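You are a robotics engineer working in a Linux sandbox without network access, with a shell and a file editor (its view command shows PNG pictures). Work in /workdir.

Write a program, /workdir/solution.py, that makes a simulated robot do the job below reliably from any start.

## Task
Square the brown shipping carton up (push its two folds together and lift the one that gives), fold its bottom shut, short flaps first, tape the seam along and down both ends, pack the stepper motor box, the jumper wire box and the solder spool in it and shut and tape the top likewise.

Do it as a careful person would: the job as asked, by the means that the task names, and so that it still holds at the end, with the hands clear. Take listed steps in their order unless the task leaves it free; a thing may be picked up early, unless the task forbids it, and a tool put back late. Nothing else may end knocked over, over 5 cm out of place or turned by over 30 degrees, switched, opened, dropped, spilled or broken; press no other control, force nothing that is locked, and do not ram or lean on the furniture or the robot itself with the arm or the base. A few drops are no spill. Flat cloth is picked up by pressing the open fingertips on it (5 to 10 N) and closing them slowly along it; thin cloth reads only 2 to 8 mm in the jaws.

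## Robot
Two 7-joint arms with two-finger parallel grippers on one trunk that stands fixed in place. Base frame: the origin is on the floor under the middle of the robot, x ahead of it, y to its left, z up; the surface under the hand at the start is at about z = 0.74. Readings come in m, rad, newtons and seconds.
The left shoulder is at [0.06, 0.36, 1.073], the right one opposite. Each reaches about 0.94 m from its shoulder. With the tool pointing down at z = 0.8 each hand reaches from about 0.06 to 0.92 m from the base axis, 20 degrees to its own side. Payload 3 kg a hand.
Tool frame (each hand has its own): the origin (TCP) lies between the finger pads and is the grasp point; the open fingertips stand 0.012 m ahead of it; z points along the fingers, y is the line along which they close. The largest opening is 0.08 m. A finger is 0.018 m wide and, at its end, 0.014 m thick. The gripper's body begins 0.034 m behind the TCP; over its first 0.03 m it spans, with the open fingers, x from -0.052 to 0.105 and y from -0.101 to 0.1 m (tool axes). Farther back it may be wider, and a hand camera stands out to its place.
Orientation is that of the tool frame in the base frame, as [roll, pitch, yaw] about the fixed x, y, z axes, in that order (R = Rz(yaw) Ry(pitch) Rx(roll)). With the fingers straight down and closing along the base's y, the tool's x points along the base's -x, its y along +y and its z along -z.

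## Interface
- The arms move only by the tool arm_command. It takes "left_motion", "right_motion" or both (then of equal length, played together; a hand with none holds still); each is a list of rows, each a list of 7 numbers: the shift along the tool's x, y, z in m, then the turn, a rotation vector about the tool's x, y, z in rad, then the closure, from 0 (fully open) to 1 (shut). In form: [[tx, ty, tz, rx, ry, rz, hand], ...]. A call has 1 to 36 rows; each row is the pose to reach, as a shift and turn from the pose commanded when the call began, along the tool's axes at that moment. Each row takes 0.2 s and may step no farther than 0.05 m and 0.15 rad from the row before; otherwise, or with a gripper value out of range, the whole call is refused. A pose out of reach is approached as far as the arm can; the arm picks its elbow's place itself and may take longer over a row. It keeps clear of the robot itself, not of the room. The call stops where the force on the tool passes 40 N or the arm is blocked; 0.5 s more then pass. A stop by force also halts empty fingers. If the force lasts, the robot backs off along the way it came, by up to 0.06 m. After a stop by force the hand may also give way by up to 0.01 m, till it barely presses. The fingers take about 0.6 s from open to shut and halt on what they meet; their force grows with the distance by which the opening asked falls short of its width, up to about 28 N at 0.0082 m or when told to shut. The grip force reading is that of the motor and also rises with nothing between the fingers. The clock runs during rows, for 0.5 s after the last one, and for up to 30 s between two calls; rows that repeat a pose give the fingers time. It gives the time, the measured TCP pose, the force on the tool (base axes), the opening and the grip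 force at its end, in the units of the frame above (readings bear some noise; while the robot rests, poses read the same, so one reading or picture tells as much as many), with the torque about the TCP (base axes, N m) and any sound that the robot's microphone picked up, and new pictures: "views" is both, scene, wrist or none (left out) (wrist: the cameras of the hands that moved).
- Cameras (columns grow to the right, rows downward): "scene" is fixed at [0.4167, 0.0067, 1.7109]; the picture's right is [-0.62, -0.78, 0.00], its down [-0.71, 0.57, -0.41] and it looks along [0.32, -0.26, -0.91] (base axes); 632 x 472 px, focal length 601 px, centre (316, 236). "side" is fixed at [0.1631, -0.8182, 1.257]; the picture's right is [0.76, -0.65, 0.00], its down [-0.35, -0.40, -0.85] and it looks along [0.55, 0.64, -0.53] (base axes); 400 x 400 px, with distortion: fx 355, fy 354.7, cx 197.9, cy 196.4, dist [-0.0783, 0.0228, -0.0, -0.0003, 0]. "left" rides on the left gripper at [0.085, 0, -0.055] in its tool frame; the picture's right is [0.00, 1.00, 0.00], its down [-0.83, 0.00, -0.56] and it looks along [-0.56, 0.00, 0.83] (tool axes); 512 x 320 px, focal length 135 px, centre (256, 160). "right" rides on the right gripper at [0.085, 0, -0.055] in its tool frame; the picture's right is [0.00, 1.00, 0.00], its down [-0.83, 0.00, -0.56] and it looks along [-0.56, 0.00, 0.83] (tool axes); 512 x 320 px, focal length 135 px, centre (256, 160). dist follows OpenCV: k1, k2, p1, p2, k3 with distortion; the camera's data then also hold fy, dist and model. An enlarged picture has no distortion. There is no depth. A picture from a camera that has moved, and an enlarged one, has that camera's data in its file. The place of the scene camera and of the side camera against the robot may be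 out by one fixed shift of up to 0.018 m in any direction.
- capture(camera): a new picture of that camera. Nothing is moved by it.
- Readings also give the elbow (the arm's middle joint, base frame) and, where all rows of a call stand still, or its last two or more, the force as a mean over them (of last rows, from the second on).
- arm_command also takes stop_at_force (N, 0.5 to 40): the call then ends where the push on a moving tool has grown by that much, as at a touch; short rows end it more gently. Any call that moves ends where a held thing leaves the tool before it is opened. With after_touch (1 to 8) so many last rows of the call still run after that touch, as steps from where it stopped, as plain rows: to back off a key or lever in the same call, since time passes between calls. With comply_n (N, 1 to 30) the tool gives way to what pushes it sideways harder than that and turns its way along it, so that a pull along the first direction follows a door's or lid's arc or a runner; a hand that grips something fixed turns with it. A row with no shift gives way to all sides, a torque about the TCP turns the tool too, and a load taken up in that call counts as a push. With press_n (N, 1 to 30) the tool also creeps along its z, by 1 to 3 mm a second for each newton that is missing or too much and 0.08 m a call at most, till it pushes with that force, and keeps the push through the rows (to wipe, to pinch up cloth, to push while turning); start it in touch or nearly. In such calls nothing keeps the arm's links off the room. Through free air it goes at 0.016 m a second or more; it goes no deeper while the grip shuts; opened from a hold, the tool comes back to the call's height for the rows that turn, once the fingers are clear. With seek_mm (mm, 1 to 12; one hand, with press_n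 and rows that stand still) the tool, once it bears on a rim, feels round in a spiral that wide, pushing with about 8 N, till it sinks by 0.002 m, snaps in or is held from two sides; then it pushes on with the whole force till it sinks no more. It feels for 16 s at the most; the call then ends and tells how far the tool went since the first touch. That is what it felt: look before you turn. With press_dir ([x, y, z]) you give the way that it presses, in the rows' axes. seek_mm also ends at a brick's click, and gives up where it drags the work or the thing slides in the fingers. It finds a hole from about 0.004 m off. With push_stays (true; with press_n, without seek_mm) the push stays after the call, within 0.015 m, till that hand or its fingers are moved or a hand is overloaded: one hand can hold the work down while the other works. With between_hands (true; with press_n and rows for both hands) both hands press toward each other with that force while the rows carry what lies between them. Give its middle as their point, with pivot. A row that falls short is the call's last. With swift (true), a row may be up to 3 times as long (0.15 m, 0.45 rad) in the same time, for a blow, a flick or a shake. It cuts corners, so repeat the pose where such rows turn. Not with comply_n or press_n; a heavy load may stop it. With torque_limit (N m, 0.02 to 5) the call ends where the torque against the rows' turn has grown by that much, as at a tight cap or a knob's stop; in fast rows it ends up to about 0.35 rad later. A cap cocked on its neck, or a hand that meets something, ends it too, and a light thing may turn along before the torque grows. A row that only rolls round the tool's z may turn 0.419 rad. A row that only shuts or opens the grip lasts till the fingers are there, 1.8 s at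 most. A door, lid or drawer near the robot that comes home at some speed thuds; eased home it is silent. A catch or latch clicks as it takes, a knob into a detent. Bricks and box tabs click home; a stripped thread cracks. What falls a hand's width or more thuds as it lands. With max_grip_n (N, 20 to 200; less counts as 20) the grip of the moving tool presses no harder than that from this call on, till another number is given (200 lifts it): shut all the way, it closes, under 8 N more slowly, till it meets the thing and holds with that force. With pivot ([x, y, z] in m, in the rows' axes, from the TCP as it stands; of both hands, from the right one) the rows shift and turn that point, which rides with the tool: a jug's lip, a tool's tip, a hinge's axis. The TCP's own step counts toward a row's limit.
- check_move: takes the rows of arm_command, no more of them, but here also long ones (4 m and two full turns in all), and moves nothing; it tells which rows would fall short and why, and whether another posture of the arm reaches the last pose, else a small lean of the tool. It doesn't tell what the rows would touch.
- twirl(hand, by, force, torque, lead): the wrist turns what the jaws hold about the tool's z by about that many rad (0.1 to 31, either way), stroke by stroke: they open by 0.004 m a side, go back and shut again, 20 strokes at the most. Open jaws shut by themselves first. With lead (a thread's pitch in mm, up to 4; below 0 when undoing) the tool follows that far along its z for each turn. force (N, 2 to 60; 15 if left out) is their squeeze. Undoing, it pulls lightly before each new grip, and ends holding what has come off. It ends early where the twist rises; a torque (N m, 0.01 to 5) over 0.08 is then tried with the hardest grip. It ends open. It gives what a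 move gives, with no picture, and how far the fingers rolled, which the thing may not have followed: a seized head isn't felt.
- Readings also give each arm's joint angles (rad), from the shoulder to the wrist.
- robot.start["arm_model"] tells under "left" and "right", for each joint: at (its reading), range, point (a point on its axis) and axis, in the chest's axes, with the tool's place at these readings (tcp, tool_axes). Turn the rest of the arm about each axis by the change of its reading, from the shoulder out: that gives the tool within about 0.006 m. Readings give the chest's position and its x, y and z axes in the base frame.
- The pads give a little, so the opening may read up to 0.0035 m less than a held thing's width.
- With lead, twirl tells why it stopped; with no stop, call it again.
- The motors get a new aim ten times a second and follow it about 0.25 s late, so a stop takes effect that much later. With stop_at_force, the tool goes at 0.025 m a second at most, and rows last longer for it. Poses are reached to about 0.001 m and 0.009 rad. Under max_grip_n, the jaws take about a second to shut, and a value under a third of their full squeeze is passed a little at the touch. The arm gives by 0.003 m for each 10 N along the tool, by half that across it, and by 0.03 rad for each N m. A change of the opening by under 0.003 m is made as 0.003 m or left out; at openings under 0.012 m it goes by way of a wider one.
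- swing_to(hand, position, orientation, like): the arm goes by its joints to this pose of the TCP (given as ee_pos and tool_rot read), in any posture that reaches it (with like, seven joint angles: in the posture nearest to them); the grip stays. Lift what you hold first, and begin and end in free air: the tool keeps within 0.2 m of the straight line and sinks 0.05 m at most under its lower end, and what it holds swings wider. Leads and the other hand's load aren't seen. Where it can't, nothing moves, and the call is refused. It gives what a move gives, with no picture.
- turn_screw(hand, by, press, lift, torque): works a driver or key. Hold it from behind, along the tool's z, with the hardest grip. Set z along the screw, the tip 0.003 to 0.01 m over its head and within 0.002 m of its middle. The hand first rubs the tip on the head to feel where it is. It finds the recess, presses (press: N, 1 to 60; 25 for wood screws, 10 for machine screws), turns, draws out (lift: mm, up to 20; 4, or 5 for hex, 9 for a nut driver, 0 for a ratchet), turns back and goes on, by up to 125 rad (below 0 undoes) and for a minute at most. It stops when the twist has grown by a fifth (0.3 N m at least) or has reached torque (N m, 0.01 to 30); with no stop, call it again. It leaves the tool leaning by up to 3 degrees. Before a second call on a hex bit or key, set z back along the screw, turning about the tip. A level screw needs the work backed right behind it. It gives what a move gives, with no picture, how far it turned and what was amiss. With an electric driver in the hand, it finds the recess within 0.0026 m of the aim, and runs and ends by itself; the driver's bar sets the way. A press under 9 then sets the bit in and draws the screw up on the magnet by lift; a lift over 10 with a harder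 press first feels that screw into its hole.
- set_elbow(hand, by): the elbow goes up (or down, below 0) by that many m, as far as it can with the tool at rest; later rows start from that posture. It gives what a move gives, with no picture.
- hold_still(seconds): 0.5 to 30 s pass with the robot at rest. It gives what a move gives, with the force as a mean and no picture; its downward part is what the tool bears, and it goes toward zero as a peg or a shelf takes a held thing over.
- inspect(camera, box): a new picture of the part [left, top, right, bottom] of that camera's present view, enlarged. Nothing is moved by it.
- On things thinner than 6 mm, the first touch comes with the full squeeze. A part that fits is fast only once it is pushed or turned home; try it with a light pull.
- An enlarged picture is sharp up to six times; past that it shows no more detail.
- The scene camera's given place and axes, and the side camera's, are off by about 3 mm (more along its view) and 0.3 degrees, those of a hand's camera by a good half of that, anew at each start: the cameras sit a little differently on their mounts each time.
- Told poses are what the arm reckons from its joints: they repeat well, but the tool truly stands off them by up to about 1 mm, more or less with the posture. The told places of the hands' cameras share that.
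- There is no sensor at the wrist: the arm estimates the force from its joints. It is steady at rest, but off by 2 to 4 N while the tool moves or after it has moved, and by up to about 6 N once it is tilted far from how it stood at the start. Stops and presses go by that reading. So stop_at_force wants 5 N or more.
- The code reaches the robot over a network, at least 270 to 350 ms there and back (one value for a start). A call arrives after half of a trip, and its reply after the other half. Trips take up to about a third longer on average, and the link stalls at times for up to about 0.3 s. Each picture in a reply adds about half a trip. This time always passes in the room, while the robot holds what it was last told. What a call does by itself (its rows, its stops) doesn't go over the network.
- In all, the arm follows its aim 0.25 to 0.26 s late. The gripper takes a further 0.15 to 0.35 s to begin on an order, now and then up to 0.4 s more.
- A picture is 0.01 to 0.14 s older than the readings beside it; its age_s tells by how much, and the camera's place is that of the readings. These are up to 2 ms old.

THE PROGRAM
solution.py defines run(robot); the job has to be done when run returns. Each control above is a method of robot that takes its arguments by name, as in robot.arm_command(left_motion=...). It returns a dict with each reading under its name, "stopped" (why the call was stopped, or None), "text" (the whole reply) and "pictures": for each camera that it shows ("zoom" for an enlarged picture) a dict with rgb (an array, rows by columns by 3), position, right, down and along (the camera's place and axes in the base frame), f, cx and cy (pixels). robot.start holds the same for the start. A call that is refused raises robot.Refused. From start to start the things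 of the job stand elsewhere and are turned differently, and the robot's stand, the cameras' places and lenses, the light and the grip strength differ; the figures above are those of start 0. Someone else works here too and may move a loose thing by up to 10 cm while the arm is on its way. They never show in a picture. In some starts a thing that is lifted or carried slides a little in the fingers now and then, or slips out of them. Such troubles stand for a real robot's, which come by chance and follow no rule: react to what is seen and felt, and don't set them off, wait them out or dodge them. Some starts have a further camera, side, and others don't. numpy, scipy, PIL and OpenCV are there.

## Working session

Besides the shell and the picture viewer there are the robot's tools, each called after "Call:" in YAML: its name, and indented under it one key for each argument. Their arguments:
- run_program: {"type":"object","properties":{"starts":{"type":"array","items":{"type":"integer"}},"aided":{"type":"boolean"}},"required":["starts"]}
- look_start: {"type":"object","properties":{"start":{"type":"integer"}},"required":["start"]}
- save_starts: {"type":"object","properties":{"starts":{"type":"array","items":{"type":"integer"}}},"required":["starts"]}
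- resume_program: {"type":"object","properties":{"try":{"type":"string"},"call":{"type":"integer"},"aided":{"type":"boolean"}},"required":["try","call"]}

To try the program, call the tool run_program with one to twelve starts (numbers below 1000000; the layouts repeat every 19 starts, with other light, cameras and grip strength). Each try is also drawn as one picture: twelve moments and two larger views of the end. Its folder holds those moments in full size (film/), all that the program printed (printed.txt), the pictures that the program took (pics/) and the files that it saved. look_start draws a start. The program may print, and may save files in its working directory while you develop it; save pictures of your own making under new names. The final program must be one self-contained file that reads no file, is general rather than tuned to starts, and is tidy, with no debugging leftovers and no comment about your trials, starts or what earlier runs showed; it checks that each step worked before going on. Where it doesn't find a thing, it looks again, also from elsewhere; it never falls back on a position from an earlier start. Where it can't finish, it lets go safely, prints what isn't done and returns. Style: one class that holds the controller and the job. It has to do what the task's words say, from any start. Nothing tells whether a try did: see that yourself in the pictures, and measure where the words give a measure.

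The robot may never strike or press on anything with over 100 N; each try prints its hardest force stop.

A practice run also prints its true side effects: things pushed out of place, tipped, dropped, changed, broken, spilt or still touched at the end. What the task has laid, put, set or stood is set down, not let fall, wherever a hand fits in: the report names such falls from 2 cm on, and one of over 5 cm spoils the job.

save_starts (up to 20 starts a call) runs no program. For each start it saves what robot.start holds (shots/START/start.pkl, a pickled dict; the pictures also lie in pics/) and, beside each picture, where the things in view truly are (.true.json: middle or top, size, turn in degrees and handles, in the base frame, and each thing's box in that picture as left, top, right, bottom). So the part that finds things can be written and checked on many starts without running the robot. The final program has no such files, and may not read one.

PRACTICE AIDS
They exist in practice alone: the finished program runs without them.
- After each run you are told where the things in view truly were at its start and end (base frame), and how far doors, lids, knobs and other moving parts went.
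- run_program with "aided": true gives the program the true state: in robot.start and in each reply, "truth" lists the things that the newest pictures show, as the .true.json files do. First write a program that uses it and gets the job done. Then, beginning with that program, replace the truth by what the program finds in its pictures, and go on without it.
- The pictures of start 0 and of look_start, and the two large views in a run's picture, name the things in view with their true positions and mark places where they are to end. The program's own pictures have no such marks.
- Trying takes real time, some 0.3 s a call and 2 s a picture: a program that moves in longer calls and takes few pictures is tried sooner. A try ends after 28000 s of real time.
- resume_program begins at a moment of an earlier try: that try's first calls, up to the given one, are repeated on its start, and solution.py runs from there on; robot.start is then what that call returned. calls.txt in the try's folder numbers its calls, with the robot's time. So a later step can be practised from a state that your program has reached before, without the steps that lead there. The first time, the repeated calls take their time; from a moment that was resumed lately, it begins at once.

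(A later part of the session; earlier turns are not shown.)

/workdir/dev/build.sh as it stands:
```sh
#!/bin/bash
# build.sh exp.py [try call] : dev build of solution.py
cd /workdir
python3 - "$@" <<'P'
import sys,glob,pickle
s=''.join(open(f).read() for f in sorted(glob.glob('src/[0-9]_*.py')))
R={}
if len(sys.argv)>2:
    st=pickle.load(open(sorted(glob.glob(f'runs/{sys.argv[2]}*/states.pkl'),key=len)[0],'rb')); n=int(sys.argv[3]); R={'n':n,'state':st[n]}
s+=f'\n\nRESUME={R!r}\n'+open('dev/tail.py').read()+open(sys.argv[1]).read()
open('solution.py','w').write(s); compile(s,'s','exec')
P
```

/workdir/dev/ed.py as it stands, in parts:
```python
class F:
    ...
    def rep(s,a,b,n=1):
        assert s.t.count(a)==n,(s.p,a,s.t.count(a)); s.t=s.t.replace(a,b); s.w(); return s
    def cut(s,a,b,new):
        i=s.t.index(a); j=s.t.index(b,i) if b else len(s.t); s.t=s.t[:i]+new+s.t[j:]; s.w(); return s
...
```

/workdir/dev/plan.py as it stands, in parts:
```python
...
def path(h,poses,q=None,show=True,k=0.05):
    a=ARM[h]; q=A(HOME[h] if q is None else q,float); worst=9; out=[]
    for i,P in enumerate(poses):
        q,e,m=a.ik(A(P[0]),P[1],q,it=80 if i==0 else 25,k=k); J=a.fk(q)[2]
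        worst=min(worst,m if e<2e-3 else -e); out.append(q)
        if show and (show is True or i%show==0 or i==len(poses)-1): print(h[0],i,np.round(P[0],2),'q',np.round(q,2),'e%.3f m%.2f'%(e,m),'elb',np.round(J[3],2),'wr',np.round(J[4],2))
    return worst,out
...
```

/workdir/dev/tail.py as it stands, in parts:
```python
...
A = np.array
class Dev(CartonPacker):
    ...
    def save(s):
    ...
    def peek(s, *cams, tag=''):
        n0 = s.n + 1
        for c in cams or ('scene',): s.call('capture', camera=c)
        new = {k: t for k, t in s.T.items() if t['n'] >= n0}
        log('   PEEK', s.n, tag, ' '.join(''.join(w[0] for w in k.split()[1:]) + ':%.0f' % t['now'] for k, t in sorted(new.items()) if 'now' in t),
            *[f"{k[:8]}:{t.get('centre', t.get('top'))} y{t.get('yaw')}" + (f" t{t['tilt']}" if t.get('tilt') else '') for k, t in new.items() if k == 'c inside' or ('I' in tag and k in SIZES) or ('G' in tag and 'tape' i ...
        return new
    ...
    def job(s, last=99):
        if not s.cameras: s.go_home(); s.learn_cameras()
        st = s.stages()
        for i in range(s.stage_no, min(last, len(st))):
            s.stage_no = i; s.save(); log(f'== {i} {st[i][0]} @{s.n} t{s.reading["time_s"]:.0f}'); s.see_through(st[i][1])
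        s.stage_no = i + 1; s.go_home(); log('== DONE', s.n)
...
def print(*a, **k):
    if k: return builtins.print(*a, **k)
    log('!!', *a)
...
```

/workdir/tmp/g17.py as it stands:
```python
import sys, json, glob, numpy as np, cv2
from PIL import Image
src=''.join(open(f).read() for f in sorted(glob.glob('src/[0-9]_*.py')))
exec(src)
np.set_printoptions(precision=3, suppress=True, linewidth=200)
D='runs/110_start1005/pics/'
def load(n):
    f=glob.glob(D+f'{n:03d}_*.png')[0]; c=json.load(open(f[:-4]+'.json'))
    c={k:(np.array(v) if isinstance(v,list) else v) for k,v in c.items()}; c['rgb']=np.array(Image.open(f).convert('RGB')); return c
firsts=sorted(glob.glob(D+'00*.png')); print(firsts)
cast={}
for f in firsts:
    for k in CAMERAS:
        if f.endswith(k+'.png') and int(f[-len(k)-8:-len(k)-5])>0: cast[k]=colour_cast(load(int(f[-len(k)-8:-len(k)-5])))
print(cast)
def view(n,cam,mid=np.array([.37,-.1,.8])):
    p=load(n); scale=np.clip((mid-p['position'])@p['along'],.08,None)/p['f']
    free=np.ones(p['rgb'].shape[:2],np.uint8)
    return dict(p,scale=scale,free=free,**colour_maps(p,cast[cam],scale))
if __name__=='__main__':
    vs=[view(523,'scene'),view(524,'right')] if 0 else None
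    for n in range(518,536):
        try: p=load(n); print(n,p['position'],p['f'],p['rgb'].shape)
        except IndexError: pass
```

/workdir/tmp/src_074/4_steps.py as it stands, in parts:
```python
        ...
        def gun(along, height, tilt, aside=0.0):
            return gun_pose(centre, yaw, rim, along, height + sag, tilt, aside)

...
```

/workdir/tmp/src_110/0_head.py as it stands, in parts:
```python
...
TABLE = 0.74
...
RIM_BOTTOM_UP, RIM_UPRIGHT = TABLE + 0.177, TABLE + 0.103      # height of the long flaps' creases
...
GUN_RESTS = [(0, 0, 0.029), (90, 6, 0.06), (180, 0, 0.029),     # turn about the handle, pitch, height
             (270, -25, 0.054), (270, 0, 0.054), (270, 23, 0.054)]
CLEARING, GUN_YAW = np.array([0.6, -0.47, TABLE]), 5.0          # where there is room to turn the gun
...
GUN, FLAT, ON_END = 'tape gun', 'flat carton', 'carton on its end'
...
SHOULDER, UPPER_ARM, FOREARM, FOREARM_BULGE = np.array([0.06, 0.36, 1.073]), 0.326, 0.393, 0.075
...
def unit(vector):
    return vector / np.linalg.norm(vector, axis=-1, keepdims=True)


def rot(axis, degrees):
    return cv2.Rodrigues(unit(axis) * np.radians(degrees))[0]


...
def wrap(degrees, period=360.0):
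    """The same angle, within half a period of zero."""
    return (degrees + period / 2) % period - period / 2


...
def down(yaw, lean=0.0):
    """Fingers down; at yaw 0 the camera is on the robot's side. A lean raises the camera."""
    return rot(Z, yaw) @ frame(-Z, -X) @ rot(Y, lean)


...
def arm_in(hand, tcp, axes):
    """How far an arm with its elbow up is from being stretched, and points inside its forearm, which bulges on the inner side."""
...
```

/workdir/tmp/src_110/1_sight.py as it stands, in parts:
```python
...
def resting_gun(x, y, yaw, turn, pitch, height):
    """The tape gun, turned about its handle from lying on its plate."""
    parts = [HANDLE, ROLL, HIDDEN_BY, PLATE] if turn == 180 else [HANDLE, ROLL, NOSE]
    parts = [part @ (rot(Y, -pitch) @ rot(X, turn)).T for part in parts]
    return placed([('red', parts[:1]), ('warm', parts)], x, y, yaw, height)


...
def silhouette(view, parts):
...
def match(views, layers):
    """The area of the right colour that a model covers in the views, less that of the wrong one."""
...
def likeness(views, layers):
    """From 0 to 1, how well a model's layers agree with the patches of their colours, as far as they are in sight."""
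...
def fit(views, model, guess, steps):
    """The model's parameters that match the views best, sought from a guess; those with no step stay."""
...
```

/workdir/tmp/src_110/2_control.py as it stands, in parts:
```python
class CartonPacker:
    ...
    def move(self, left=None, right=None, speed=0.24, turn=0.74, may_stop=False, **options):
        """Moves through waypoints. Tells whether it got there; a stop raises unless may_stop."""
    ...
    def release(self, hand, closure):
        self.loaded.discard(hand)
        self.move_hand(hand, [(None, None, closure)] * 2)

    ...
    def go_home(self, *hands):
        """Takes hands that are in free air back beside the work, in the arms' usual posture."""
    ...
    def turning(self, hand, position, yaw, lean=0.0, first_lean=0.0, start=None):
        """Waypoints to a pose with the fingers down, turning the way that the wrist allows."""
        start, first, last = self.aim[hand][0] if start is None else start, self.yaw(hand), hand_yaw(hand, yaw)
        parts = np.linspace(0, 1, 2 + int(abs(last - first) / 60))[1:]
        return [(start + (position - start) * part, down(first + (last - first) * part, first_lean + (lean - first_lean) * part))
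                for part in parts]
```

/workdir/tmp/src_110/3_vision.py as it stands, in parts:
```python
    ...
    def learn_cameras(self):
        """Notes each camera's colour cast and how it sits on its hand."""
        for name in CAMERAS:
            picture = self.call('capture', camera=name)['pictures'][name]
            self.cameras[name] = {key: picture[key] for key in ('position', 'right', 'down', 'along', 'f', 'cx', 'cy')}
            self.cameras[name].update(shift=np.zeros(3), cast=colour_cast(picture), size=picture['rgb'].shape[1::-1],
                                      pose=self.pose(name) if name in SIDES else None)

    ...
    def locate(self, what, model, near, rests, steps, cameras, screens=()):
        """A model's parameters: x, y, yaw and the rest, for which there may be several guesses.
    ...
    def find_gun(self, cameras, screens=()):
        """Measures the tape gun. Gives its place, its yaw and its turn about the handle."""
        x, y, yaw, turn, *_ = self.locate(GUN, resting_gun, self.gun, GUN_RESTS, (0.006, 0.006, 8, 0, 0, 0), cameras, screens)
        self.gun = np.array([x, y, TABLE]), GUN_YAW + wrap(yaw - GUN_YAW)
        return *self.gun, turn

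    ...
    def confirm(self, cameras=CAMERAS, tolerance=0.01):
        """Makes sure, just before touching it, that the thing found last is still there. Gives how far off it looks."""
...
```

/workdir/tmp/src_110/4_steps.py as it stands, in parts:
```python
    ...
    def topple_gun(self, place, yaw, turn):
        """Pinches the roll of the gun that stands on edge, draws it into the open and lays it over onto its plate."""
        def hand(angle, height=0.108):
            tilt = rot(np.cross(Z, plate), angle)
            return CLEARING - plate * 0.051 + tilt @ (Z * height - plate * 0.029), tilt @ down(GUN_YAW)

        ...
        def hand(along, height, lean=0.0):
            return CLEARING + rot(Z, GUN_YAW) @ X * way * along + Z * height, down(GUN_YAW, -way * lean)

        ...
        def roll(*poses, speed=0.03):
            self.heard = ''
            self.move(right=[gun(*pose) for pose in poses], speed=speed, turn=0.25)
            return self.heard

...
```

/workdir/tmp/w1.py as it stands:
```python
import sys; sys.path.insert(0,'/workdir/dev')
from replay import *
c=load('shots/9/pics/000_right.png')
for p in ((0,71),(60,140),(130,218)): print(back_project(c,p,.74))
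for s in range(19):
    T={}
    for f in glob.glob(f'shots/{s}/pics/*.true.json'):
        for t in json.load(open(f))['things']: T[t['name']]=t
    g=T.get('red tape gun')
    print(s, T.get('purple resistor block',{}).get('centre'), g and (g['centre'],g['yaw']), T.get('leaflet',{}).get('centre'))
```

```bash
cd /workdir; cat > tmp/g18.py <<'E'
exec(open('tmp/g17.py').read().split("if __name__")[0])
ims=[]
def draw(vs,f):
    for v in vs:
        im=np.ascontiguousarray(v['rgb'][...,::-1])
        for _,parts in resting_gun(*f): cv2.drawContours(im,cv2.findContours(silhouette(v,parts),cv2.RETR_LIST,cv2.CHAIN_APPROX_NONE)[0],-1,(0,255,255),1)
        ims.append(cv2.resize(im,(400,280)))
vs=[view(523,'scene'),view(524,'right')]
for rest in GUN_RESTS:
    best=max((fit(vs,resting_gun,(.36,-.12,y,*rest),(.006,.006,8,0,0,0)) for y in (-133,47)),key=lambda f:match(vs,resting_gun(*f)))
    print(best, match(vs,resting_gun(*best)), likeness(vs,resting_gun(*best)), [likeness(vs,[l]) for l in resting_gun(*best)])
f=fit(vs,resting_gun,(.36,-.12,-133,270,-25,.054),(.006,.006,8,0,0,0)); draw(vs,f)
v3=[view(535,'right')]; draw(v3,f); print([likeness(v3,[l]) for l in resting_gun(*f)])
f=fit(vs+v3,resting_gun,(.36,-.12,-133,270,-25,.054),(.006,.006,8,5,5,.005)); print(f,likeness(vs,resting_gun(*f)),[likeness(v3,[l]) for l in resting_gun(*f)]); draw(vs+v3,f)
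cv2.imwrite('tmp/m.png',np.vstack([np.hstack(ims[:3]),np.hstack(ims[3:])]))
E
python3 tmp/g18.py
```

```text
['runs/110_start1005/pics/000_left.png', 'runs/110_start1005/pics/000_right.png', 'runs/110_start1005/pics/000_scene.png', 'runs/110_start1005/pics/000_side.png', 'runs/110_start1005/pics/005_scene.png', 'runs/110_start1005/pics/006_left.png', 'runs/110_start1005/pics/007_right.png', 'runs/110_start1005/pics/009_scene.png']
{'scene': array([ 0.055, -0.031,  0.   ]), 'left': array([-0.008, -0.001,  0.   ]), 'right': array([ 0.053, -0.041,  0.   ])}
[   0.369   -0.112 -110.548    0.       0.       0.029] 0.014359989125435292 0.4616766149468069 [np.float64(0.38697563400858753), np.float64(0.550797719693153)]
[   0.364   -0.126 -142.233   90.       6.       0.06 ] 0.015341530494771142 0.3540704242082202 [np.float64(0.20458737303895844), np.float64(0.612774207111581)]
[  0.283  -0.15   58.714 180.      0.      0.029] 0.006865582841316591 0.0 [np.float64(0.0), np.float64(0.6234846629354247)]
[   0.357   -0.115 -123.379  270.     -25.       0.054] 0.03359892845090112 0.6006320818124434 [np.float64(0.5340771992377853), np.float64(0.6754808073012875)]
[   0.353   -0.123 -115.491  270.       0.       0.054] 0.018033580646014145 0.48729531631384904 [np.float64(0.42130626543771965), np.float64(0.5636202088158042)]
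[  0.359  -0.113  46.583 270.     23.      0.054] 0.013507025833304093 0.0 [np.float64(0.0), np.float64(0.6527674107660273)]
[np.float64(0.2846416476454277), np.float64(0.49715015531745294)]
[   0.361   -0.116 -133.037  270.843  -46.448    0.057] 0.8269502009756962 [np.float64(0.8028361094616432), np.float64(0.7910658467604428)]
```

View /workdir/tmp/m.png

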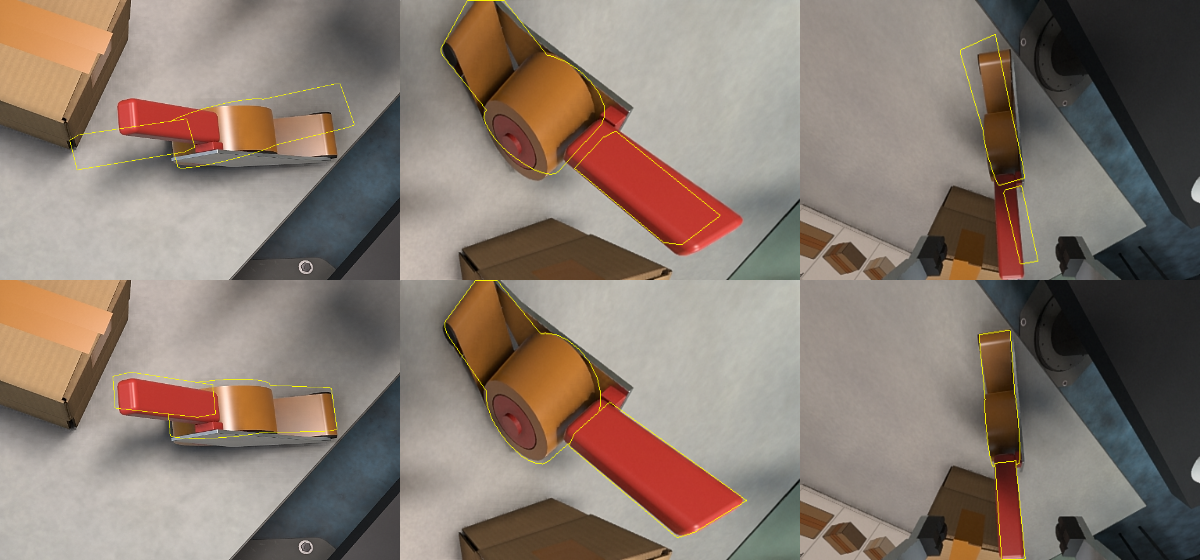

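```bash
cd /workdir; ls runs/110_start1000/film | tail -4; python3 - <<'E'
from PIL import Image
import glob
ims=[]
for s in (1000,1001,1002,1003,1004,1006,1007,1008,1009):
    im=Image.open(f'runs/110_start{s}/film.png'); w,h=im.size
    f=sorted(glob.glob(f'runs/110_start{s}/film/*.png'))[-1]
    ims.append(Image.open(f).convert('RGB').resize((474,354)))
M=Image.new('RGB',(474*3,354*3))
for i,im in enumerate(ims): M.paste(im,(i%3*474,i//3*354))
M.save('tmp/m.png')
E
```

```text
08_535s.png
09_659s.png
10_773s.png
11_865s.png
```

View /workdir/tmp/m.png

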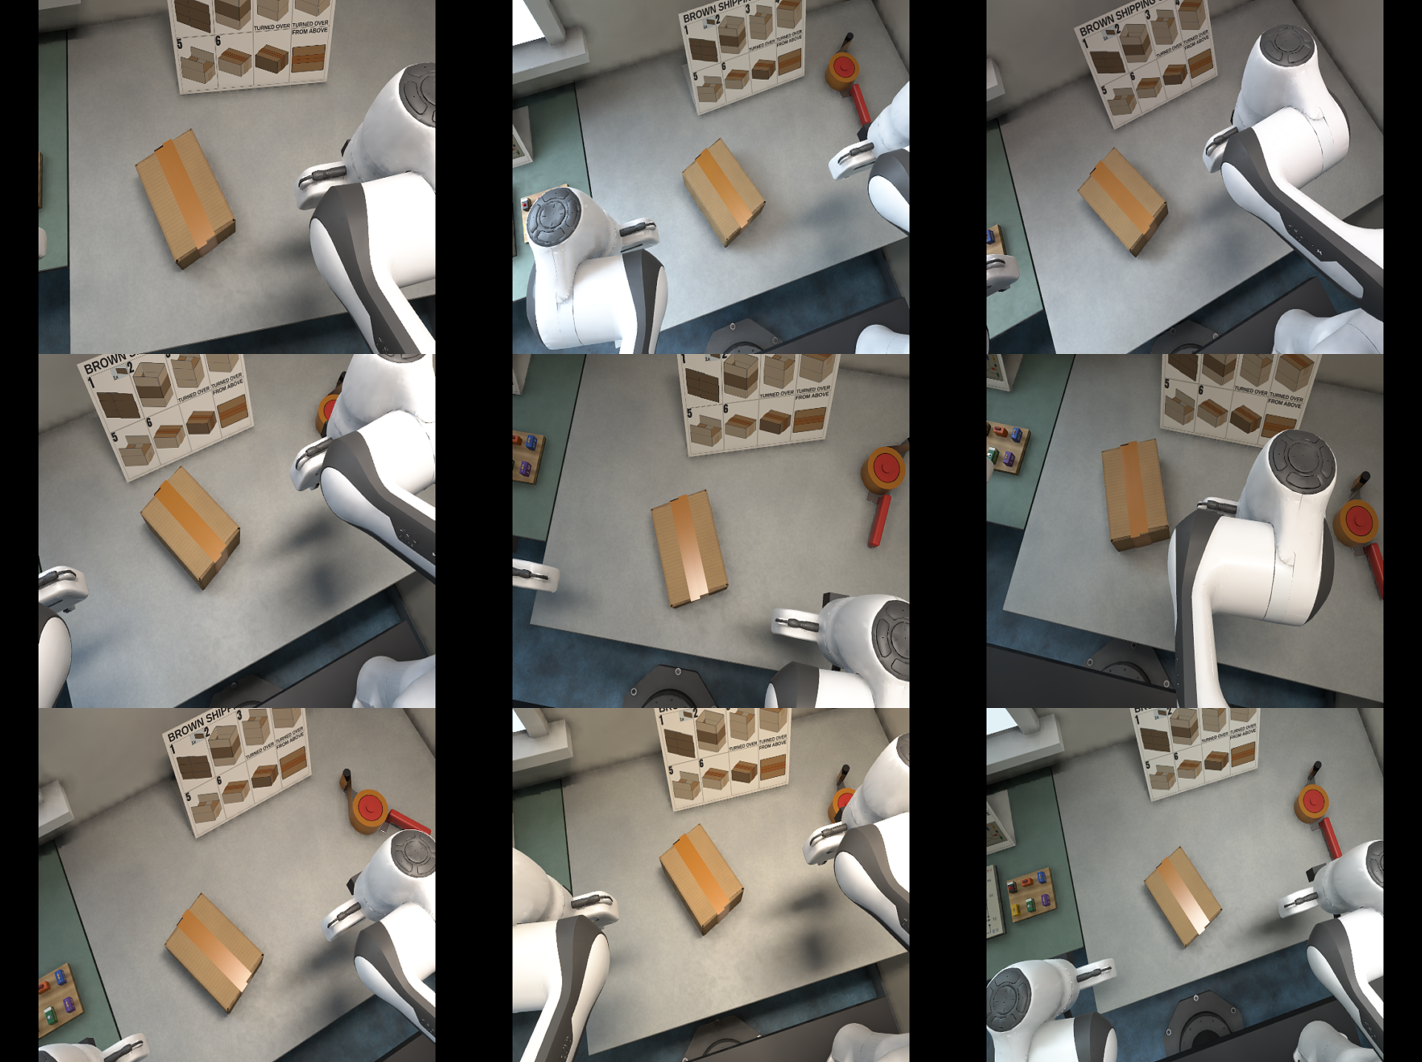

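```bash
cd /workdir; cat dev/ed.py; python3 - <<'E'
import sys; sys.path.insert(0,'dev')
from ed import F
h=F('0'); h.rep("(270, -25, 0.054), (270, 0, 0.054), (270, 23, 0.054)]","(270, -47, 0.055), (270, -25, 0.054), (270, 0, 0.054), (270, 23, 0.054)]")
v=F('3'); v.rep('''        """Measures the tape gun. Gives its place, its yaw and its turn about the handle."""
        x, y, yaw, turn, *_ = self.locate(GUN, resting_gun, self.gun, GUN_RESTS, (0.006, 0.006, 8, 0, 0, 0), cameras, screens)
        self.gun = np.array([x, y, TABLE]), GUN_YAW + wrap(yaw - GUN_YAW)
        return *self.gun, turn
''','''        """Measures the tape gun. Gives its place, its yaw, its turn about the handle and, standing on its roll, its pitch."""
        if self.locate(GUN, resting_gun, self.gun, GUN_RESTS, (0.006, 0.006, 8, 0, 0, 0), cameras, screens)[3] % 180:
            self.found = fit(self.views, resting_gun, self.found, (0.006, 0.006, 8, 0, 8, 0))
        x, y, yaw, turn, pitch, _ = self.found
        self.gun = np.array([x, y, TABLE]), GUN_YAW + wrap(yaw - GUN_YAW)
        return *self.gun, turn, pitch
''')
s=F('4'); s.rep("def topple_gun(self, place, yaw, turn):","def topple_gun(self, place, yaw, turn, pitch):")
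s.rep('''        reach_out = rot(np.cross(outward, Z), np.interp(np.linalg.norm(outward), [0.76, 0.87], [0, 30]))
        self.move(right=self.turning('right', place + Z * 0.26 - unit(outward) * 0.05, first)[:-1]
                  + [(place + Z * 0.108 + reach_out @ Z * 0.152, reach_out @ down(first))])
        place = place + self.confirm(['right'], 0.02)
        self.move(right=[(place + Z * 0.108 + reach_out @ Z * 0.05,), (place + Z * 0.108, None, None, 0.06)])
        self.move(right=[(None, None, 1)] * 2, max_grip_n=20)
        self.move(right=[hand(angle) for angle in range(0, 46, 9)], speed=0.07, turn=0.5)
''','''        reach_out = rot(np.cross(outward, Z), np.interp(np.linalg.norm(outward), [0.76, 0.87], [0, 30]))
        lean = reach_out @ rot(rot(Z, yaw) @ Y, np.interp(pitch, [-47, -25], [32, 0]))       # away from a raised handle
        top = place + Z * 0.108
        self.move(right=self.turning('right', top + Z * 0.18 - unit(outward) * 0.05, first)[:-1]
                  + [(top + lean @ Z * 0.152, lean @ down(first))])
        top = top + self.confirm(['right'], 0.02)
        self.move(right=[(top + lean @ Z * 0.05,), (top, None, None, 0.06)])
        self.move(right=[(None, None, 1)] * 2, max_grip_n=20)
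        self.move(right=[(top - Y * 0.12,)] * bool(place[1] > -0.34) + [hand(angle) for angle in range(0, 46, 9)],
                  speed=0.07, turn=0.5)
''')
s.rep("place, yaw, turn = self.find_gun(['right'])","place, yaw, turn, _ = self.find_gun(['right'])")
j=F('6'); j.rep("place, yaw, turn = self.find_gun(['scene', 'right'],","place, yaw, turn, pitch = self.find_gun(['scene', 'right'],")
j.rep('''        if turn in (90, 270):
            self.topple_gun(place, yaw, turn)''','''        if turn % 180:
            self.topple_gun(place, yaw, turn, pitch)''')
E
git status 2>/dev/null | head -3; diff <(cat tmp/src_110/*) <(cat src/*) | wc -l; cat dev/w1.py
```

```text
class F:
    def __init__(s,n):
        import glob; s.p=glob.glob(f'/workdir/src/{n}*.py')[0]; s.t=open(s.p).read()
    def rep(s,a,b,n=1):
        assert s.t.count(a)==n,(s.p,a,s.t.count(a)); s.t=s.t.replace(a,b); s.w(); return s
    def cut(s,a,b,new):
        i=s.t.index(a); j=s.t.index(b,i) if b else len(s.t); s.t=s.t[:i]+new+s.t[j:]; s.w(); return s
    def w(s): open(s.p,'w').write(s.t)
49
def main(b): b.job(b.stage_no + 1)
```

```bash
cd /workdir; cat > dev/r1005.py <<'E'
def main(b):
    b.n = 259
    b.go_home(); b.learn_cameras()
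    b.carton = A([0.597, -0.038, TABLE]), 22.0
    b.gun = b.gun_home = A([0.66, -0.52, TABLE]), 5.0
    b.taped = RIM_BOTTOM_UP; b.stage_no = 5
    b.peek('scene', tag='G')
    b.job(6)
E
dev/build.sh dev/r1005.py; echo ok
```

```text
ok
```

Call:
resume_program:
  try: "110_start1005"
  call: 259
  aided: true

```text
start 1005: the program ran to its end; ended at 595 s after 87 calls; force stops 0; side effects: none; picture: runs/111_start1005/film.png
truly, at the start (base frame, m): stepper motor box middle [0.527, -0.049, 0.764], turned 114.0 degrees; brown shipping carton inside top [0.615, -0.199, 0.818], turned 171.0 degrees; jumper wire box middle [0.681, 0.1, 0.755], turned 141.0 degrees; solder spool middle [0.484, 0.15, 0.755], turned -101.0 degrees; brown shipping carton back wall middle [0.459, -0.218, 0.751], turned to 178.0 degrees (shut 90.0, open 0.0); brown shipping carton back top flap middle [0.445, -0.306, 0.751], turned to 0.0 degrees (shut 90.0, open 0.0); brown shipping carton front top flap middle [0.593, -0.33, 0.742], turned to 0.0 degrees (shut 90.0, open 0.0); brown shipping carton left wall middle [0.642, -0.248, 0.748], turned to 2.0 degrees (shut 90.0, open 0.0); brown shipping carton back bottom flap middle [0.474, -0.131, 0.751], turned to 0.0 degrees (shut 90.0, open 0.0); brown shipping carton left top flap middle [0.628, -0.332, 0.748], turned to 0.0 degrees (shut 90.0, open 0.0); brown shipping carton right bottom flap middle [0.438, -0.129, 0.744], turned to -0.0 degrees (shut 90.0, open 0.0); brown shipping carton front bottom flap middle [0.622, -0.155, 0.742], turned to 0.0 degrees (shut 90.0, open 0.0); brown shipping carton left bottom flap middle [0.656, -0.165, 0.748], turned to 0.0 degrees (shut 90.0, open 0.0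); purple resistor block middle [0.612, 0.468, 0.765], turned -90.0 degrees; blue resistor block middle [0.682, 0.468, 0.765], turned -90.0 degrees
truly, at the end (base frame, m): brown shipping carton middle [0.574, 0.034, 0.866], turned -158.0 degrees; stepper motor box middle [0.741, 0.07, 0.764], turned 45.0 degrees; brown shipping carton inside top [0.603, -0.037, 0.911], turned -158.0 degrees; jumper wire box middle [0.78, 0.199, 0.755], turned 90.0 degrees; solder spool middle [0.68, 0.21, 0.755], turned -46.0 degrees; red tape gun middle [0.37, -0.108, 0.827], turned -133.0 degrees; brown shipping carton right wall middle [0.496, -0.08, 0.866], turned to 87.7 degrees (shut 90.0, open 0.0); brown shipping carton right bottom flap middle [0.532, -0.067, 0.91], turned to 94.2 degrees (shut 90.0, open 0.0); brown shipping carton right top flap middle [0.496, -0.079, 0.782], turned to -0.1 degrees (shut 90.0, open 0.0); brown shipping carton back bottom flap middle [0.611, -0.075, 0.917], turned to 90.4 degrees (shut 90.0, open 0.0); brown shipping carton front bottom flap middle [0.588, -0.001, 0.917], turned to 90.4 degrees (shut 90.0, open 0.0); brown shipping carton back wall middle [0.626, -0.111, 0.866], turned to 92.3 degrees (shut 90.0, open 0.0); brown shipping carton back top flap middle [0.625, -0.11, 0.778], turned to 1.0 degrees (shut 90.0, open 0.0); brown shipping carton left bottom flap middle [0.668, -0.01, 0.911], turned to 93.9 degrees (shut 90.0, open 0.0); brown shipping carton front top flap middle [0.574, 0.033, 0.778], turned to 1.4 degrees (shut 90.0, open 0.0); brown shipping carton left wall middle [0.704, 0.003, 0.866], turned to 87.7 degrees (shut 90.0, open 0.0)
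truly, parts that move: brown shipping carton back wall turns from 90 (shut) to 0 (open) degrees: 178 at the start, 48.6 to 178 on the way, 92.3 at the end; brown shipping carton back top flap turns from 90 (shut) to 0 (open) degrees: 0 at the start, 0 to 1.4 on the way, 1 at the end; brown shipping carton front top flap turns from 90 (shut) to 0 (open) degrees: 0 at the start, 0 to 1.6 on the way, 1.4 at the end; brown shipping carton left wall turns from 90 (shut) to 0 (open) degrees: 2 at the start, 2 to 131.3 on the way, 87.7 at the end; brown shipping carton back bottom flap turns from 90 (shut) to 0 (open) degrees: 0 at the start, 0 to 90.4 on the way, 90.4 at the end; brown shipping carton left top flap turns from 90 (shut) to 0 (open) degrees: 0 at the start, 0 to 0 on the way, 0 at the end; brown shipping carton right bottom flap turns from 90 (shut) to 0 (open) degrees: -0 at the start, -0.1 to 158.2 on the way, 94.2 at the end; brown shipping carton front bottom flap turns from 90 (shut) to 0 (open) degrees: 0 at the start, 0 to 90.4 on the way, 90.4 at the end
```

```bash
cd /workdir; head -50 runs/111_start1005/log.txt | cut -c1-200; ls runs/111_start1005/m*.jpg | head
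```

```text
   PEEK 263 G bbf:90 btf:1 bw:92 fbf:90 ftf:1 lbf:94 lw:88 rbf:94 rtf:-0 rw:88 c inside:[0.603, -0.037, 0.911] y-158.0 red tape:[0.37, -0.108, 0.827] y-133.0 t90
== 5 tape the bottom @263 t439
   m265 meas sr q0 (1.166,-1.500,-86,0,0,0) d1103 tape gun err(826,-1317,46.6) tilt90 dz-81
#266 t445 locate |r e[-1,1,0] F[2,0,-1]
   s267 scene q78 (0.356,-0.114,228,270,-47,0) tape gun err(-4,5,0.9) tilt90 dz-81
   s268 right q89 (0.360,-0.115,226,270,-47,0) tape gun err(-0,4,-0.5) tilt90 dz-81
   m270 meas sr q84 (0.361,-0.113,227,270,-47,0) d1 tape gun err(1,5,0.0) tilt90 dz-81
!! Starting over, since a move was cut short (a pose is out of reach).
#271 t452 topple_gun |r e[0,0,0] F[0,-1,-1] LIM q[-0.4,-1.47,1.05,3.03,1.43,1.32,-1.06] right hand out of reach (row 6: joint 4 at its end (1 is at the shoulder); short by 0.007 m and 0.035 rad)
#272 t454 back_off |l e[0,0,0] F[-2,-1,0] |r e[0,-1,1] F[1,1,-3]
#273 t455 go_home |r e[0,0,1] F[1,0,-1]
#274 t458 go_home |r e[0,0,0] F[1,0,-2]
   m276 meas sr q84 (0.361,-0.113,-133,270,-47,0) d1 tape gun err(1,6,-0.0) tilt90 dz-81
!! Starting over, since a move was cut short (a pose is out of reach).
#277 t464 topple_gun |r e[0,0,0] F[1,-1,-2] LIM q[-0.51,-1.72,1.14,3.04,1.57,1.59,-1.09] right hand out of reach (row 7: joint 2, 4 at its end (1 is at the shoulder); short by 0.034 m and 0.14 rad)
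#278 t466 back_off |l e[0,0,0] F[0,-2,-1] |r e[0,0,1] F[2,-1,-2]
#279 t468 go_home |r e[0,-1,0] F[0,0,-2]
#280 t470 go_home |r e[1,0,0] F[1,0,-1]
   m282 meas sr q84 (0.362,-0.113,-133,270,-47,0) d1 tape gun err(1,6,0.1) tilt90 dz-81
!! Starting over, since a move was cut short (a pose is out of reach).
#283 t476 topple_gun |r e[0,0,0] F[2,0,-2] LIM q[-0.51,-1.72,1.14,3.04,1.56,1.59,-1.08] right hand out of reach (row 7: joint 2, 4 at its end (1 is at the shoulder); short by 0.034 m and 0.14 rad)
#284 t478 back_off |l e[0,0,0] F[-1,-2,0] |r e[0,0,0] F[1,0,-1]
#285 t480 go_home |r e[0,1,0] F[2,-2,-1]
#286 t484 go_home |r e[0,1,0] F[0,0,0]
   m288 meas sr q84 (0.361,-0.113,-133,270,-47,0) d0 tape gun err(1,6,-0.2) tilt90 dz-81
!! Starting over, since a move was cut short (a pose is out of reach).
#289 t489 topple_gun |r e[0,0,0] F[0,0,-2] LIM q[-0.52,-1.72,1.13,3.03,1.56,1.59,-1.09] right hand out of reach (row 7: joint 2, 4 at its end (1 is at the shoulder); short by 0.034 m and 0.14 rad)
#290 t491 back_off |l e[0,0,0] F[-1,-1,0] |r e[-1,1,0] F[2,0,-3]
#291 t492 go_home |r e[0,0,1] F[0,1,0]
#292 t495 go_home |r e[0,0,0] F[2,-1,0]
   m294 meas sr q84 (0.362,-0.113,-133,270,-47,0) d1 tape gun err(1,6,-0.2) tilt90 dz-81
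!! Starting over, since a move was cut short (a pose is out of reach).
#295 t500 topple_gun |r e[0,0,0] F[0,-1,-1] LIM q[-0.51,-1.72,1.13,3.03,1.56,1.59,-1.09] right hand out of reach (row 7: joint 2, 4 at its end (1 is at the shoulder); short by 0.032 m and 0.14 rad)
#296 t502 back_off |l e[0,0,0] F[-2,-2,1] |r e[0,-1,0] F[2,0,-1]
#297 t504 go_home |r e[0,-1,-1] F[1,1,-1]
#298 t506 go_home |r e[0,0,0] F[0,0,0]
   m300 meas sr q84 (0.362,-0.112,-133,270,-47,0) d1 tape gun err(2,7,0.1) tilt90 dz-81
!! Starting over, since a move was cut short (a pose is out of reach).
#301 t512 topple_gun |r e[0,0,0] F[1,0,-2] LIM q[-0.52,-1.72,1.14,3.03,1.56,1.6,-1.09] right hand out of reach (row 7: joint 2, 4 at its end (1 is at the shoulder); short by 0.033 m and 0.14 rad)
#302 t514 back_off |l e[0,0,0] F[-2,-3,-1] |r e[0,0,1] F[0,-1,-2]
#303 t516 go_home |r e[0,0,0] F[2,-2,-1]
#304 t518 go_home |r e[0,0,-1] F[1,0,0]
   m306 meas sr q84 (0.362,-0.113,-133,270,-47,0) d1 tape gun err(1,6,0.0) tilt90 dz-81
!! Starting over, since a move was cut short (a pose is out of reach).
#307 t524 topple_gun |r e[0,0,0] F[1,0,0] LIM q[-0.51,-1.72,1.13,3.03,1.55,1.59,-1.08] right hand out of reach (row 7: joint 2, 4 at its end (1 is at the shoulder); short by 0.034 m and 0.14 rad)
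#308 t526 back_off |l e[0,0,0] F[0,-2,0] |r e[0,-1,0] F[0,0,-2]
#309 t527 go_home |r e[0,-1,0] F[2,-2,-2]
#310 t530 go_home |r e[0,0,0] F[1,0,-2]
   m312 meas sr q84 (0.361,-0.113,-133,270,-47,0) d0 tape gun err(1,6,-0.1) tilt90 dz-81
!! Starting over, since a move was cut short (a pose is out of reach).
runs/111_start1005/m265.jpg
runs/111_start1005/m270.jpg
runs/111_start1005/m276.jpg
runs/111_start1005/m282.jpg
runs/111_start1005/m288.jpg
runs/111_start1005/m294.jpg
runs/111_start1005/m300.jpg
runs/111_start1005/m306.jpg
runs/111_start1005/m312.jpg
runs/111_start1005/m318.jpg
```

```bash
cd /workdir; cat > tmp/g19.py <<'E'
import glob
exec(''.join(open(f).read() for f in sorted(glob.glob('src/[0-9]_*.py'))))
top=np.array([.361,-.113,.848]); yaw=-133; first=47
for a in (0,10,20,25,32):
    lean=rot(rot(Z,yaw)@Y,a)
    print(a,[round(float(arm_in('right',top+lean@Z*d,lean@down(first))[0]),3) for d in (0,.05,.1,.152)],[round(float(arm_in('right',top+Z*d,lean@down(first))[0]),3) for d in (.05,.1,.15)])
E
python3 tmp/g19.py; ls dev
```

```text
0 [0.417, 0.416, 0.407, 0.389] [0.416, 0.407, 0.39]
10 [0.449, 0.46, 0.461, 0.453] [0.452, 0.444, 0.429]
20 [0.475, 0.499, 0.513, 0.516] [0.482, 0.479, 0.466]
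25 [0.484, 0.515, 0.537, 0.547] [0.495, 0.495, 0.484]
32 [0.492, 0.532, 0.565, 0.588] [0.508, 0.513, 0.506]
_x.py
b.sh
brief.py
brief.sh
build.sh
drop.py
e.py
e1.py
e10.py
e11.py
e12.py
e13.py
e2.py
e20.py
e21.py
e3.py
e4.py
e5.py
e6.py
e7.py
e8.py
e9.py
ed.py
fake.py
final.sh
g.sh
g1.py
j.py
j11.py
jw.py
kin.py
last.sh
lib.py
lib2.py
lib3.py
mk.sh
off.py
pic.py
plan.py
r1005.py
replay.py
steps.py
t.sh
tail.py
u1.py
u2.py
u3.py
vis.py
w0.py
w1.py
w2.py
w3.py
w4.py
w5.py
x.py
x1.py
x10.py
x11.py
x12.py
x13.py
x2.py
x20.py
x21.py
x3.py
x30.py
x31.py
x32.py
x33.py
x34.py
x4.py
x5.py
x6.py
x7.py
x8.py
x9.py
```

```bash
cd /workdir; python3 - <<'E'
import sys; sys.path.insert(0,'dev')
from ed import F
s=F('4')
s.rep("[(top + lean @ Z * 0.152, lean @ down(first))]","[(top + reach_out @ Z * 0.152, lean @ down(first))]")
s.rep("[(top + lean @ Z * 0.05,), (top, None, None, 0.06)]","[(top + reach_out @ Z * 0.05,), (top, None, None, 0.06)]")
E
dev/build.sh dev/r1005.py; echo ok
```

```text
ok
```

Call:
resume_program:
  try: "110_start1005"
  call: 259
  aided: true

```text
start 1005: the program ran to its end; ended at 469 s after 23 calls; force stops 0; side effects: none; picture: runs/112_start1005/film.png
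truly, at the start (base frame, m): stepper motor box middle [0.527, -0.049, 0.764], turned 114.0 degrees; brown shipping carton inside top [0.615, -0.199, 0.818], turned 171.0 degrees; jumper wire box middle [0.681, 0.1, 0.755], turned 141.0 degrees; solder spool middle [0.484, 0.15, 0.755], turned -101.0 degrees; brown shipping carton back wall middle [0.459, -0.218, 0.751], turned to 178.0 degrees (shut 90.0, open 0.0); brown shipping carton back top flap middle [0.445, -0.306, 0.751], turned to 0.0 degrees (shut 90.0, open 0.0); brown shipping carton front top flap middle [0.593, -0.33, 0.742], turned to 0.0 degrees (shut 90.0, open 0.0); brown shipping carton left wall middle [0.642, -0.248, 0.748], turned to 2.0 degrees (shut 90.0, open 0.0); brown shipping carton back bottom flap middle [0.474, -0.131, 0.751], turned to 0.0 degrees (shut 90.0, open 0.0); brown shipping carton left top flap middle [0.628, -0.332, 0.748], turned to 0.0 degrees (shut 90.0, open 0.0); brown shipping carton right bottom flap middle [0.438, -0.129, 0.744], turned to -0.0 degrees (shut 90.0, open 0.0); brown shipping carton front bottom flap middle [0.622, -0.155, 0.742], turned to 0.0 degrees (shut 90.0, open 0.0); brown shipping carton left bottom flap middle [0.656, -0.165, 0.748], turned to 0.0 degrees (shut 90.0, open 0.0); purple resistor block middle [0.612, 0.468, 0.765], turned -90.0 degrees; blue resistor block middle [0.682, 0.468, 0.765], turned -90.0 degrees
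truly, at the end (base frame, m): brown shipping carton middle [0.574, 0.034, 0.866], turned -158.0 degrees; stepper motor box middle [0.741, 0.07, 0.764], turned 45.0 degrees; brown shipping carton inside top [0.603, -0.037, 0.911], turned -158.0 degrees; jumper wire box middle [0.78, 0.199, 0.755], turned 90.0 degrees; solder spool middle [0.68, 0.21, 0.755], turned -46.0 degrees; red tape gun middle [0.372, -0.142, 0.827], turned -133.0 degrees; brown shipping carton right bottom flap middle [0.532, -0.067, 0.91], turned to 94.2 degrees (shut 90.0, open 0.0); brown shipping carton right wall middle [0.496, -0.08, 0.866], turned to 87.7 degrees (shut 90.0, open 0.0); brown shipping carton back bottom flap middle [0.611, -0.075, 0.917], turned to 90.4 degrees (shut 90.0, open 0.0); brown shipping carton back wall middle [0.626, -0.111, 0.866], turned to 92.3 degrees (shut 90.0, open 0.0); brown shipping carton right top flap middle [0.496, -0.079, 0.782], turned to -0.1 degrees (shut 90.0, open 0.0); brown shipping carton front bottom flap middle [0.588, -0.001, 0.917], turned to 90.4 degrees (shut 90.0, open 0.0); brown shipping carton back top flap middle [0.625, -0.11, 0.778], turned to 1.0 degrees (shut 90.0, open 0.0); brown shipping carton left bottom flap middle [0.668, -0.01, 0.911], turned to 93.9 degrees (shut 90.0, open 0.0); brown shipping carton front top flap middle [0.574, 0.033, 0.778], turned to 1.4 degrees (shut 90.0, open 0.0); brown shipping carton left wall middle [0.704, 0.003, 0.866], turned to 87.7 degrees (shut 90.0, open 0.0)
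truly, parts that move: brown shipping carton back wall turns from 90 (shut) to 0 (open) degrees: 178 at the start, 92.3 to 178 on the way, 92.3 at the end; brown shipping carton back top flap turns from 90 (shut) to 0 (open) degrees: 0 at the start, 0 to 1 on the way, 1 at the end; brown shipping carton front top flap turns from 90 (shut) to 0 (open) degrees: 0 at the start, 0 to 1.4 on the way, 1.4 at the end; brown shipping carton left wall turns from 90 (shut) to 0 (open) degrees: 2 at the start, 2 to 87.7 on the way, 87.7 at the end; brown shipping carton back bottom flap turns from 90 (shut) to 0 (open) degrees: 0 at the start, 0 to 90.4 on the way, 90.4 at the end; brown shipping carton left top flap turns from 90 (shut) to 0 (open) degrees: 0 at the start, 0 to 0 on the way, 0 at the end; brown shipping carton right bottom flap turns from 90 (shut) to 0 (open) degrees: -0 at the start, -0 to 94.2 on the way, 94.2 at the end; brown shipping carton front bottom flap turns from 90 (shut) to 0 (open) degrees: 0 at the start, 0 to 90.4 on the way, 90.4 at the end
```

```bash
cd /workdir; head -70 runs/112_start1005/log.txt | cut -c1-200
```

```text
   PEEK 263 G bbf:90 btf:1 bw:92 fbf:90 ftf:1 lbf:94 lw:88 rbf:94 rtf:-0 rw:88 c inside:[0.603, -0.037, 0.911] y-158.0 red tape:[0.37, -0.108, 0.827] y-133.0 t90
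== 5 tape the bottom @263 t439
   m265 meas sr q0 (1.108,-1.045,-42,270,-25,0) d690 tape gun err(773,-899,91.1) tilt90 dz-81
#266 t445 locate |r e[0,1,0] F[1,0,-1]
   s267 scene q79 (0.356,-0.114,228,270,-47,0) tape gun err(-5,5,0.7) tilt90 dz-81
   s268 right q89 (0.361,-0.115,227,270,-47,0) tape gun err(1,4,-0.5) tilt90 dz-81
   m270 meas sr q84 (0.362,-0.114,227,270,-47,0) d1 tape gun err(1,5,-0.0) tilt90 dz-81
#271 t451 topple_gun |r e[-1,0,0] F[2,0,0] LIM q[0.69,-0.55,0.05,3.0,0.39,0.19,-0.46]
   m272 conf r q86 (0.354,-0.124,228,270,-45,0) d13 tape gun err(-4,-3,1.1) tilt90 dz-81
#273 t455 topple_gun |r e[0,1,0] F[2,0,-2] LIM q[2.64,-0.38,-1.94,3.0,0.44,-0.56,-0.69]
#274 t458 topple_gun |r e[0,0,0] F[2,-1,-2] gap54.4 LIM q[2.64,-0.38,-1.94,3.0,0.44,-0.56,-0.69]
!! Starting over, since a move was cut short (a pose is out of reach).
#275 t460 topple_gun |r e[0,0,0] F[1,0,-2] gap54.0 LIM q[2.39,-0.48,-1.76,3.03,0.57,-0.58,-0.93] right hand out of reach (row 3: joint 4, 6 at its end (1 is at the shoulder); short by 0.008 m and 0.0 
#276 t463 back_off |l e[0,0,0] F[-2,-2,-1] |r e[0,0,1] F[1,-2,-2] LIM q[1.79,-0.53,-0.92,2.78,1.9,-0.43,-2.06]
#277 t465 go_home |r e[0,0,0] F[2,1,-1] LIM q[1.28,-0.5,-0.9,2.46,2.85,-0.57,-3.42]
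# 278 REFUSED swing_to it found no way there; nothing moved
 File "solution.py", line 507, in go_home
    self.move_hand(hand, self.turning(hand, HOME[hand], 0))
    ~~~~~~~~~~~~~~^^^^^^^^^^^^^^^^^^^^^^^^^^^^^^^^^^^^^^^^^
  File "solution.py", line 466, in move_hand
    return self.move(**{hand: path}, **options)
           ~~~~~~~~~^^^^^^^^^^^^^^^^^^^^^^^^^^^
  File "solution.py", line 455, in move
    raise RuntimeError(f'a move was cut short ({reply["stopped"] or "a pose is out of reach"})')
RuntimeError: a move was cut short (a pose is out of reach)

#279 t467 go_home |r e[0,0,0] F[2,0,-1] LIM q[1.27,-0.5,-0.9,2.46,2.84,-0.57,-3.41] right hand out of reach (row 1: joint 5, 6 at its end (1 is at the shoulder); short by 0.015 m and 0.14 rad)
   PEEK 282 IG bbf:90 btf:1 bw:92 fbf:90 ftf:1 lbf:94 lw:88 rbf:94 rtf:-0 rw:88 stepper :[0.741, 0.07, 0.764] y45.0 c inside:[0.603, -0.037, 0.911] y-158.0 jumper w:[0.78, 0.199, 0.755] y90.0 solder s
```

```bash
cd /workdir; python3 - <<'E'
import sys; sys.path.insert(0,'dev')
from ed import F
s=F('4')
s.cut('    def topple_gun','    def flip_gun','''    def topple_gun(self, place, yaw, turn, pitch):
        """Pinches the gun that stands on edge, draws it into the open and lays it over onto its plate.

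        It is taken by the roll, or by the handle where that stands up over the roll.
        """
        def hand(angle, height=0.108):
            tilt = rot(np.cross(Z, plate), angle)
            return CLEARING - plate * 0.051 + tilt @ (Z * height - plate * 0.029), tilt @ down(GUN_YAW)

        first = 30 + wrap(yaw - 30, 180)
        plate = rot(Z, yaw - first + GUN_YAW + turn) @ X
        grip = place + Z * 0.054 + (rot(Z, yaw) @ rot(Y, -pitch) @ [-0.16, 0, 0.029] if pitch < -35 else Z * 0.054)
        outward = (grip - SHOULDER * [1, -1, 1]) * (X + Y)
        reach_out = rot(np.cross(outward, Z), np.interp(np.linalg.norm(outward), [0.76, 0.87], [0, 30]))
        self.move(right=self.turning('right', grip + Z * 0.152 - unit(outward) * 0.05, first)[:-1]
                  + [(grip + reach_out @ Z * 0.152, reach_out @ down(first))])
        grip = grip + self.confirm(['right'], 0.02)
        self.move(right=[(grip + reach_out @ Z * 0.05,), (grip, None, None, 0.06)])
        self.move(right=[(None, None, 1)] * 2, max_grip_n=20)
        self.move(right=[(grip - Y * 0.12,)] * bool(place[1] > -0.34) + [hand(angle) for angle in range(0, 46, 9)],
                  speed=0.07, turn=0.5)
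        self.release('right', 0)
        self.move(right=[hand(45, 0.17) + (None, 0.06), hand(0, 0.23)])
        self.gun = CLEARING, yaw - first + GUN_YAW

''')
E
dev/build.sh dev/r1005.py; echo ok
```

```text
ok
```

Call:
resume_program:
  try: "110_start1005"
  call: 259
  aided: true

```text
start 1005: the program ran to its end; ended at 562 s after 59 calls; force stops 0; side effects: none; picture: runs/113_start1005/film.png
truly, at the start (base frame, m): stepper motor box middle [0.527, -0.049, 0.764], turned 114.0 degrees; brown shipping carton inside top [0.615, -0.199, 0.818], turned 171.0 degrees; jumper wire box middle [0.681, 0.1, 0.755], turned 141.0 degrees; solder spool middle [0.484, 0.15, 0.755], turned -101.0 degrees; brown shipping carton back wall middle [0.459, -0.218, 0.751], turned to 178.0 degrees (shut 90.0, open 0.0); brown shipping carton back top flap middle [0.445, -0.306, 0.751], turned to 0.0 degrees (shut 90.0, open 0.0); brown shipping carton front top flap middle [0.593, -0.33, 0.742], turned to 0.0 degrees (shut 90.0, open 0.0); brown shipping carton left wall middle [0.642, -0.248, 0.748], turned to 2.0 degrees (shut 90.0, open 0.0); brown shipping carton back bottom flap middle [0.474, -0.131, 0.751], turned to 0.0 degrees (shut 90.0, open 0.0); brown shipping carton left top flap middle [0.628, -0.332, 0.748], turned to 0.0 degrees (shut 90.0, open 0.0); brown shipping carton right bottom flap middle [0.438, -0.129, 0.744], turned to -0.0 degrees (shut 90.0, open 0.0); brown shipping carton front bottom flap middle [0.622, -0.155, 0.742], turned to 0.0 degrees (shut 90.0, open 0.0); brown shipping carton left bottom flap middle [0.656, -0.165, 0.748], turned to 0.0 degrees (shut 90.0, open 0.0); purple resistor block middle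 [0.612, 0.468, 0.765], turned -90.0 degrees; blue resistor block middle [0.682, 0.468, 0.765], turned -90.0 degrees
truly, at the end (base frame, m): brown shipping carton middle [0.574, 0.034, 0.866], turned -158.0 degrees; stepper motor box middle [0.741, 0.07, 0.764], turned 45.0 degrees; brown shipping carton inside top [0.603, -0.037, 0.911], turned -158.0 degrees; jumper wire box middle [0.78, 0.199, 0.755], turned 90.0 degrees; solder spool middle [0.68, 0.21, 0.755], turned -46.0 degrees; brown shipping carton right bottom flap middle [0.532, -0.067, 0.91], turned to 94.2 degrees (shut 90.0, open 0.0); brown shipping carton front bottom flap middle [0.588, -0.001, 0.917], turned to 90.4 degrees (shut 90.0, open 0.0); brown shipping carton right wall middle [0.496, -0.08, 0.866], turned to 87.7 degrees (shut 90.0, open 0.0); brown shipping carton back bottom flap middle [0.611, -0.075, 0.917], turned to 90.4 degrees (shut 90.0, open 0.0); brown shipping carton back wall middle [0.626, -0.111, 0.866], turned to 92.3 degrees (shut 90.0, open 0.0); brown shipping carton left bottom flap middle [0.668, -0.01, 0.911], turned to 93.9 degrees (shut 90.0, open 0.0); brown shipping carton front top flap middle [0.574, 0.033, 0.778], turned to 1.4 degrees (shut 90.0, open 0.0); brown shipping carton right top flap middle [0.496, -0.079, 0.782], turned to -0.1 degrees (shut 90.0, open 0.0); brown shipping carton left wall middle [0.704, 0.003, 0.866], turned to 87.7 degrees (shut 90.0, open 0.0); brown shipping carton back top flap middle [0.625, -0.11, 0.778], turned to 1.0 degrees (shut 90.0, open 0.0); purple resistor block middle [0.612, 0.468, 0.765], turned -90.0 degrees
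truly, parts that move: brown shipping carton back wall turns from 90 (shut) to 0 (open) degrees: 178 at the start, 92.3 to 178 on the way, 92.3 at the end; brown shipping carton back top flap turns from 90 (shut) to 0 (open) degrees: 0 at the start, 0 to 1 on the way, 1 at the end; brown shipping carton front top flap turns from 90 (shut) to 0 (open) degrees: 0 at the start, 0 to 1.4 on the way, 1.4 at the end; brown shipping carton left wall turns from 90 (shut) to 0 (open) degrees: 2 at the start, 2 to 87.7 on the way, 87.7 at the end; brown shipping carton back bottom flap turns from 90 (shut) to 0 (open) degrees: 0 at the start, 0 to 90.4 on the way, 90.4 at the end; brown shipping carton left top flap turns from 90 (shut) to 0 (open) degrees: 0 at the start, 0 to 0 on the way, 0 at the end; brown shipping carton right bottom flap turns from 90 (shut) to 0 (open) degrees: -0 at the start, -0 to 94.2 on the way, 94.2 at the end; brown shipping carton front bottom flap turns from 90 (shut) to 0 (open) degrees: 0 at the start, 0 to 90.4 on the way, 90.4 at the end
```

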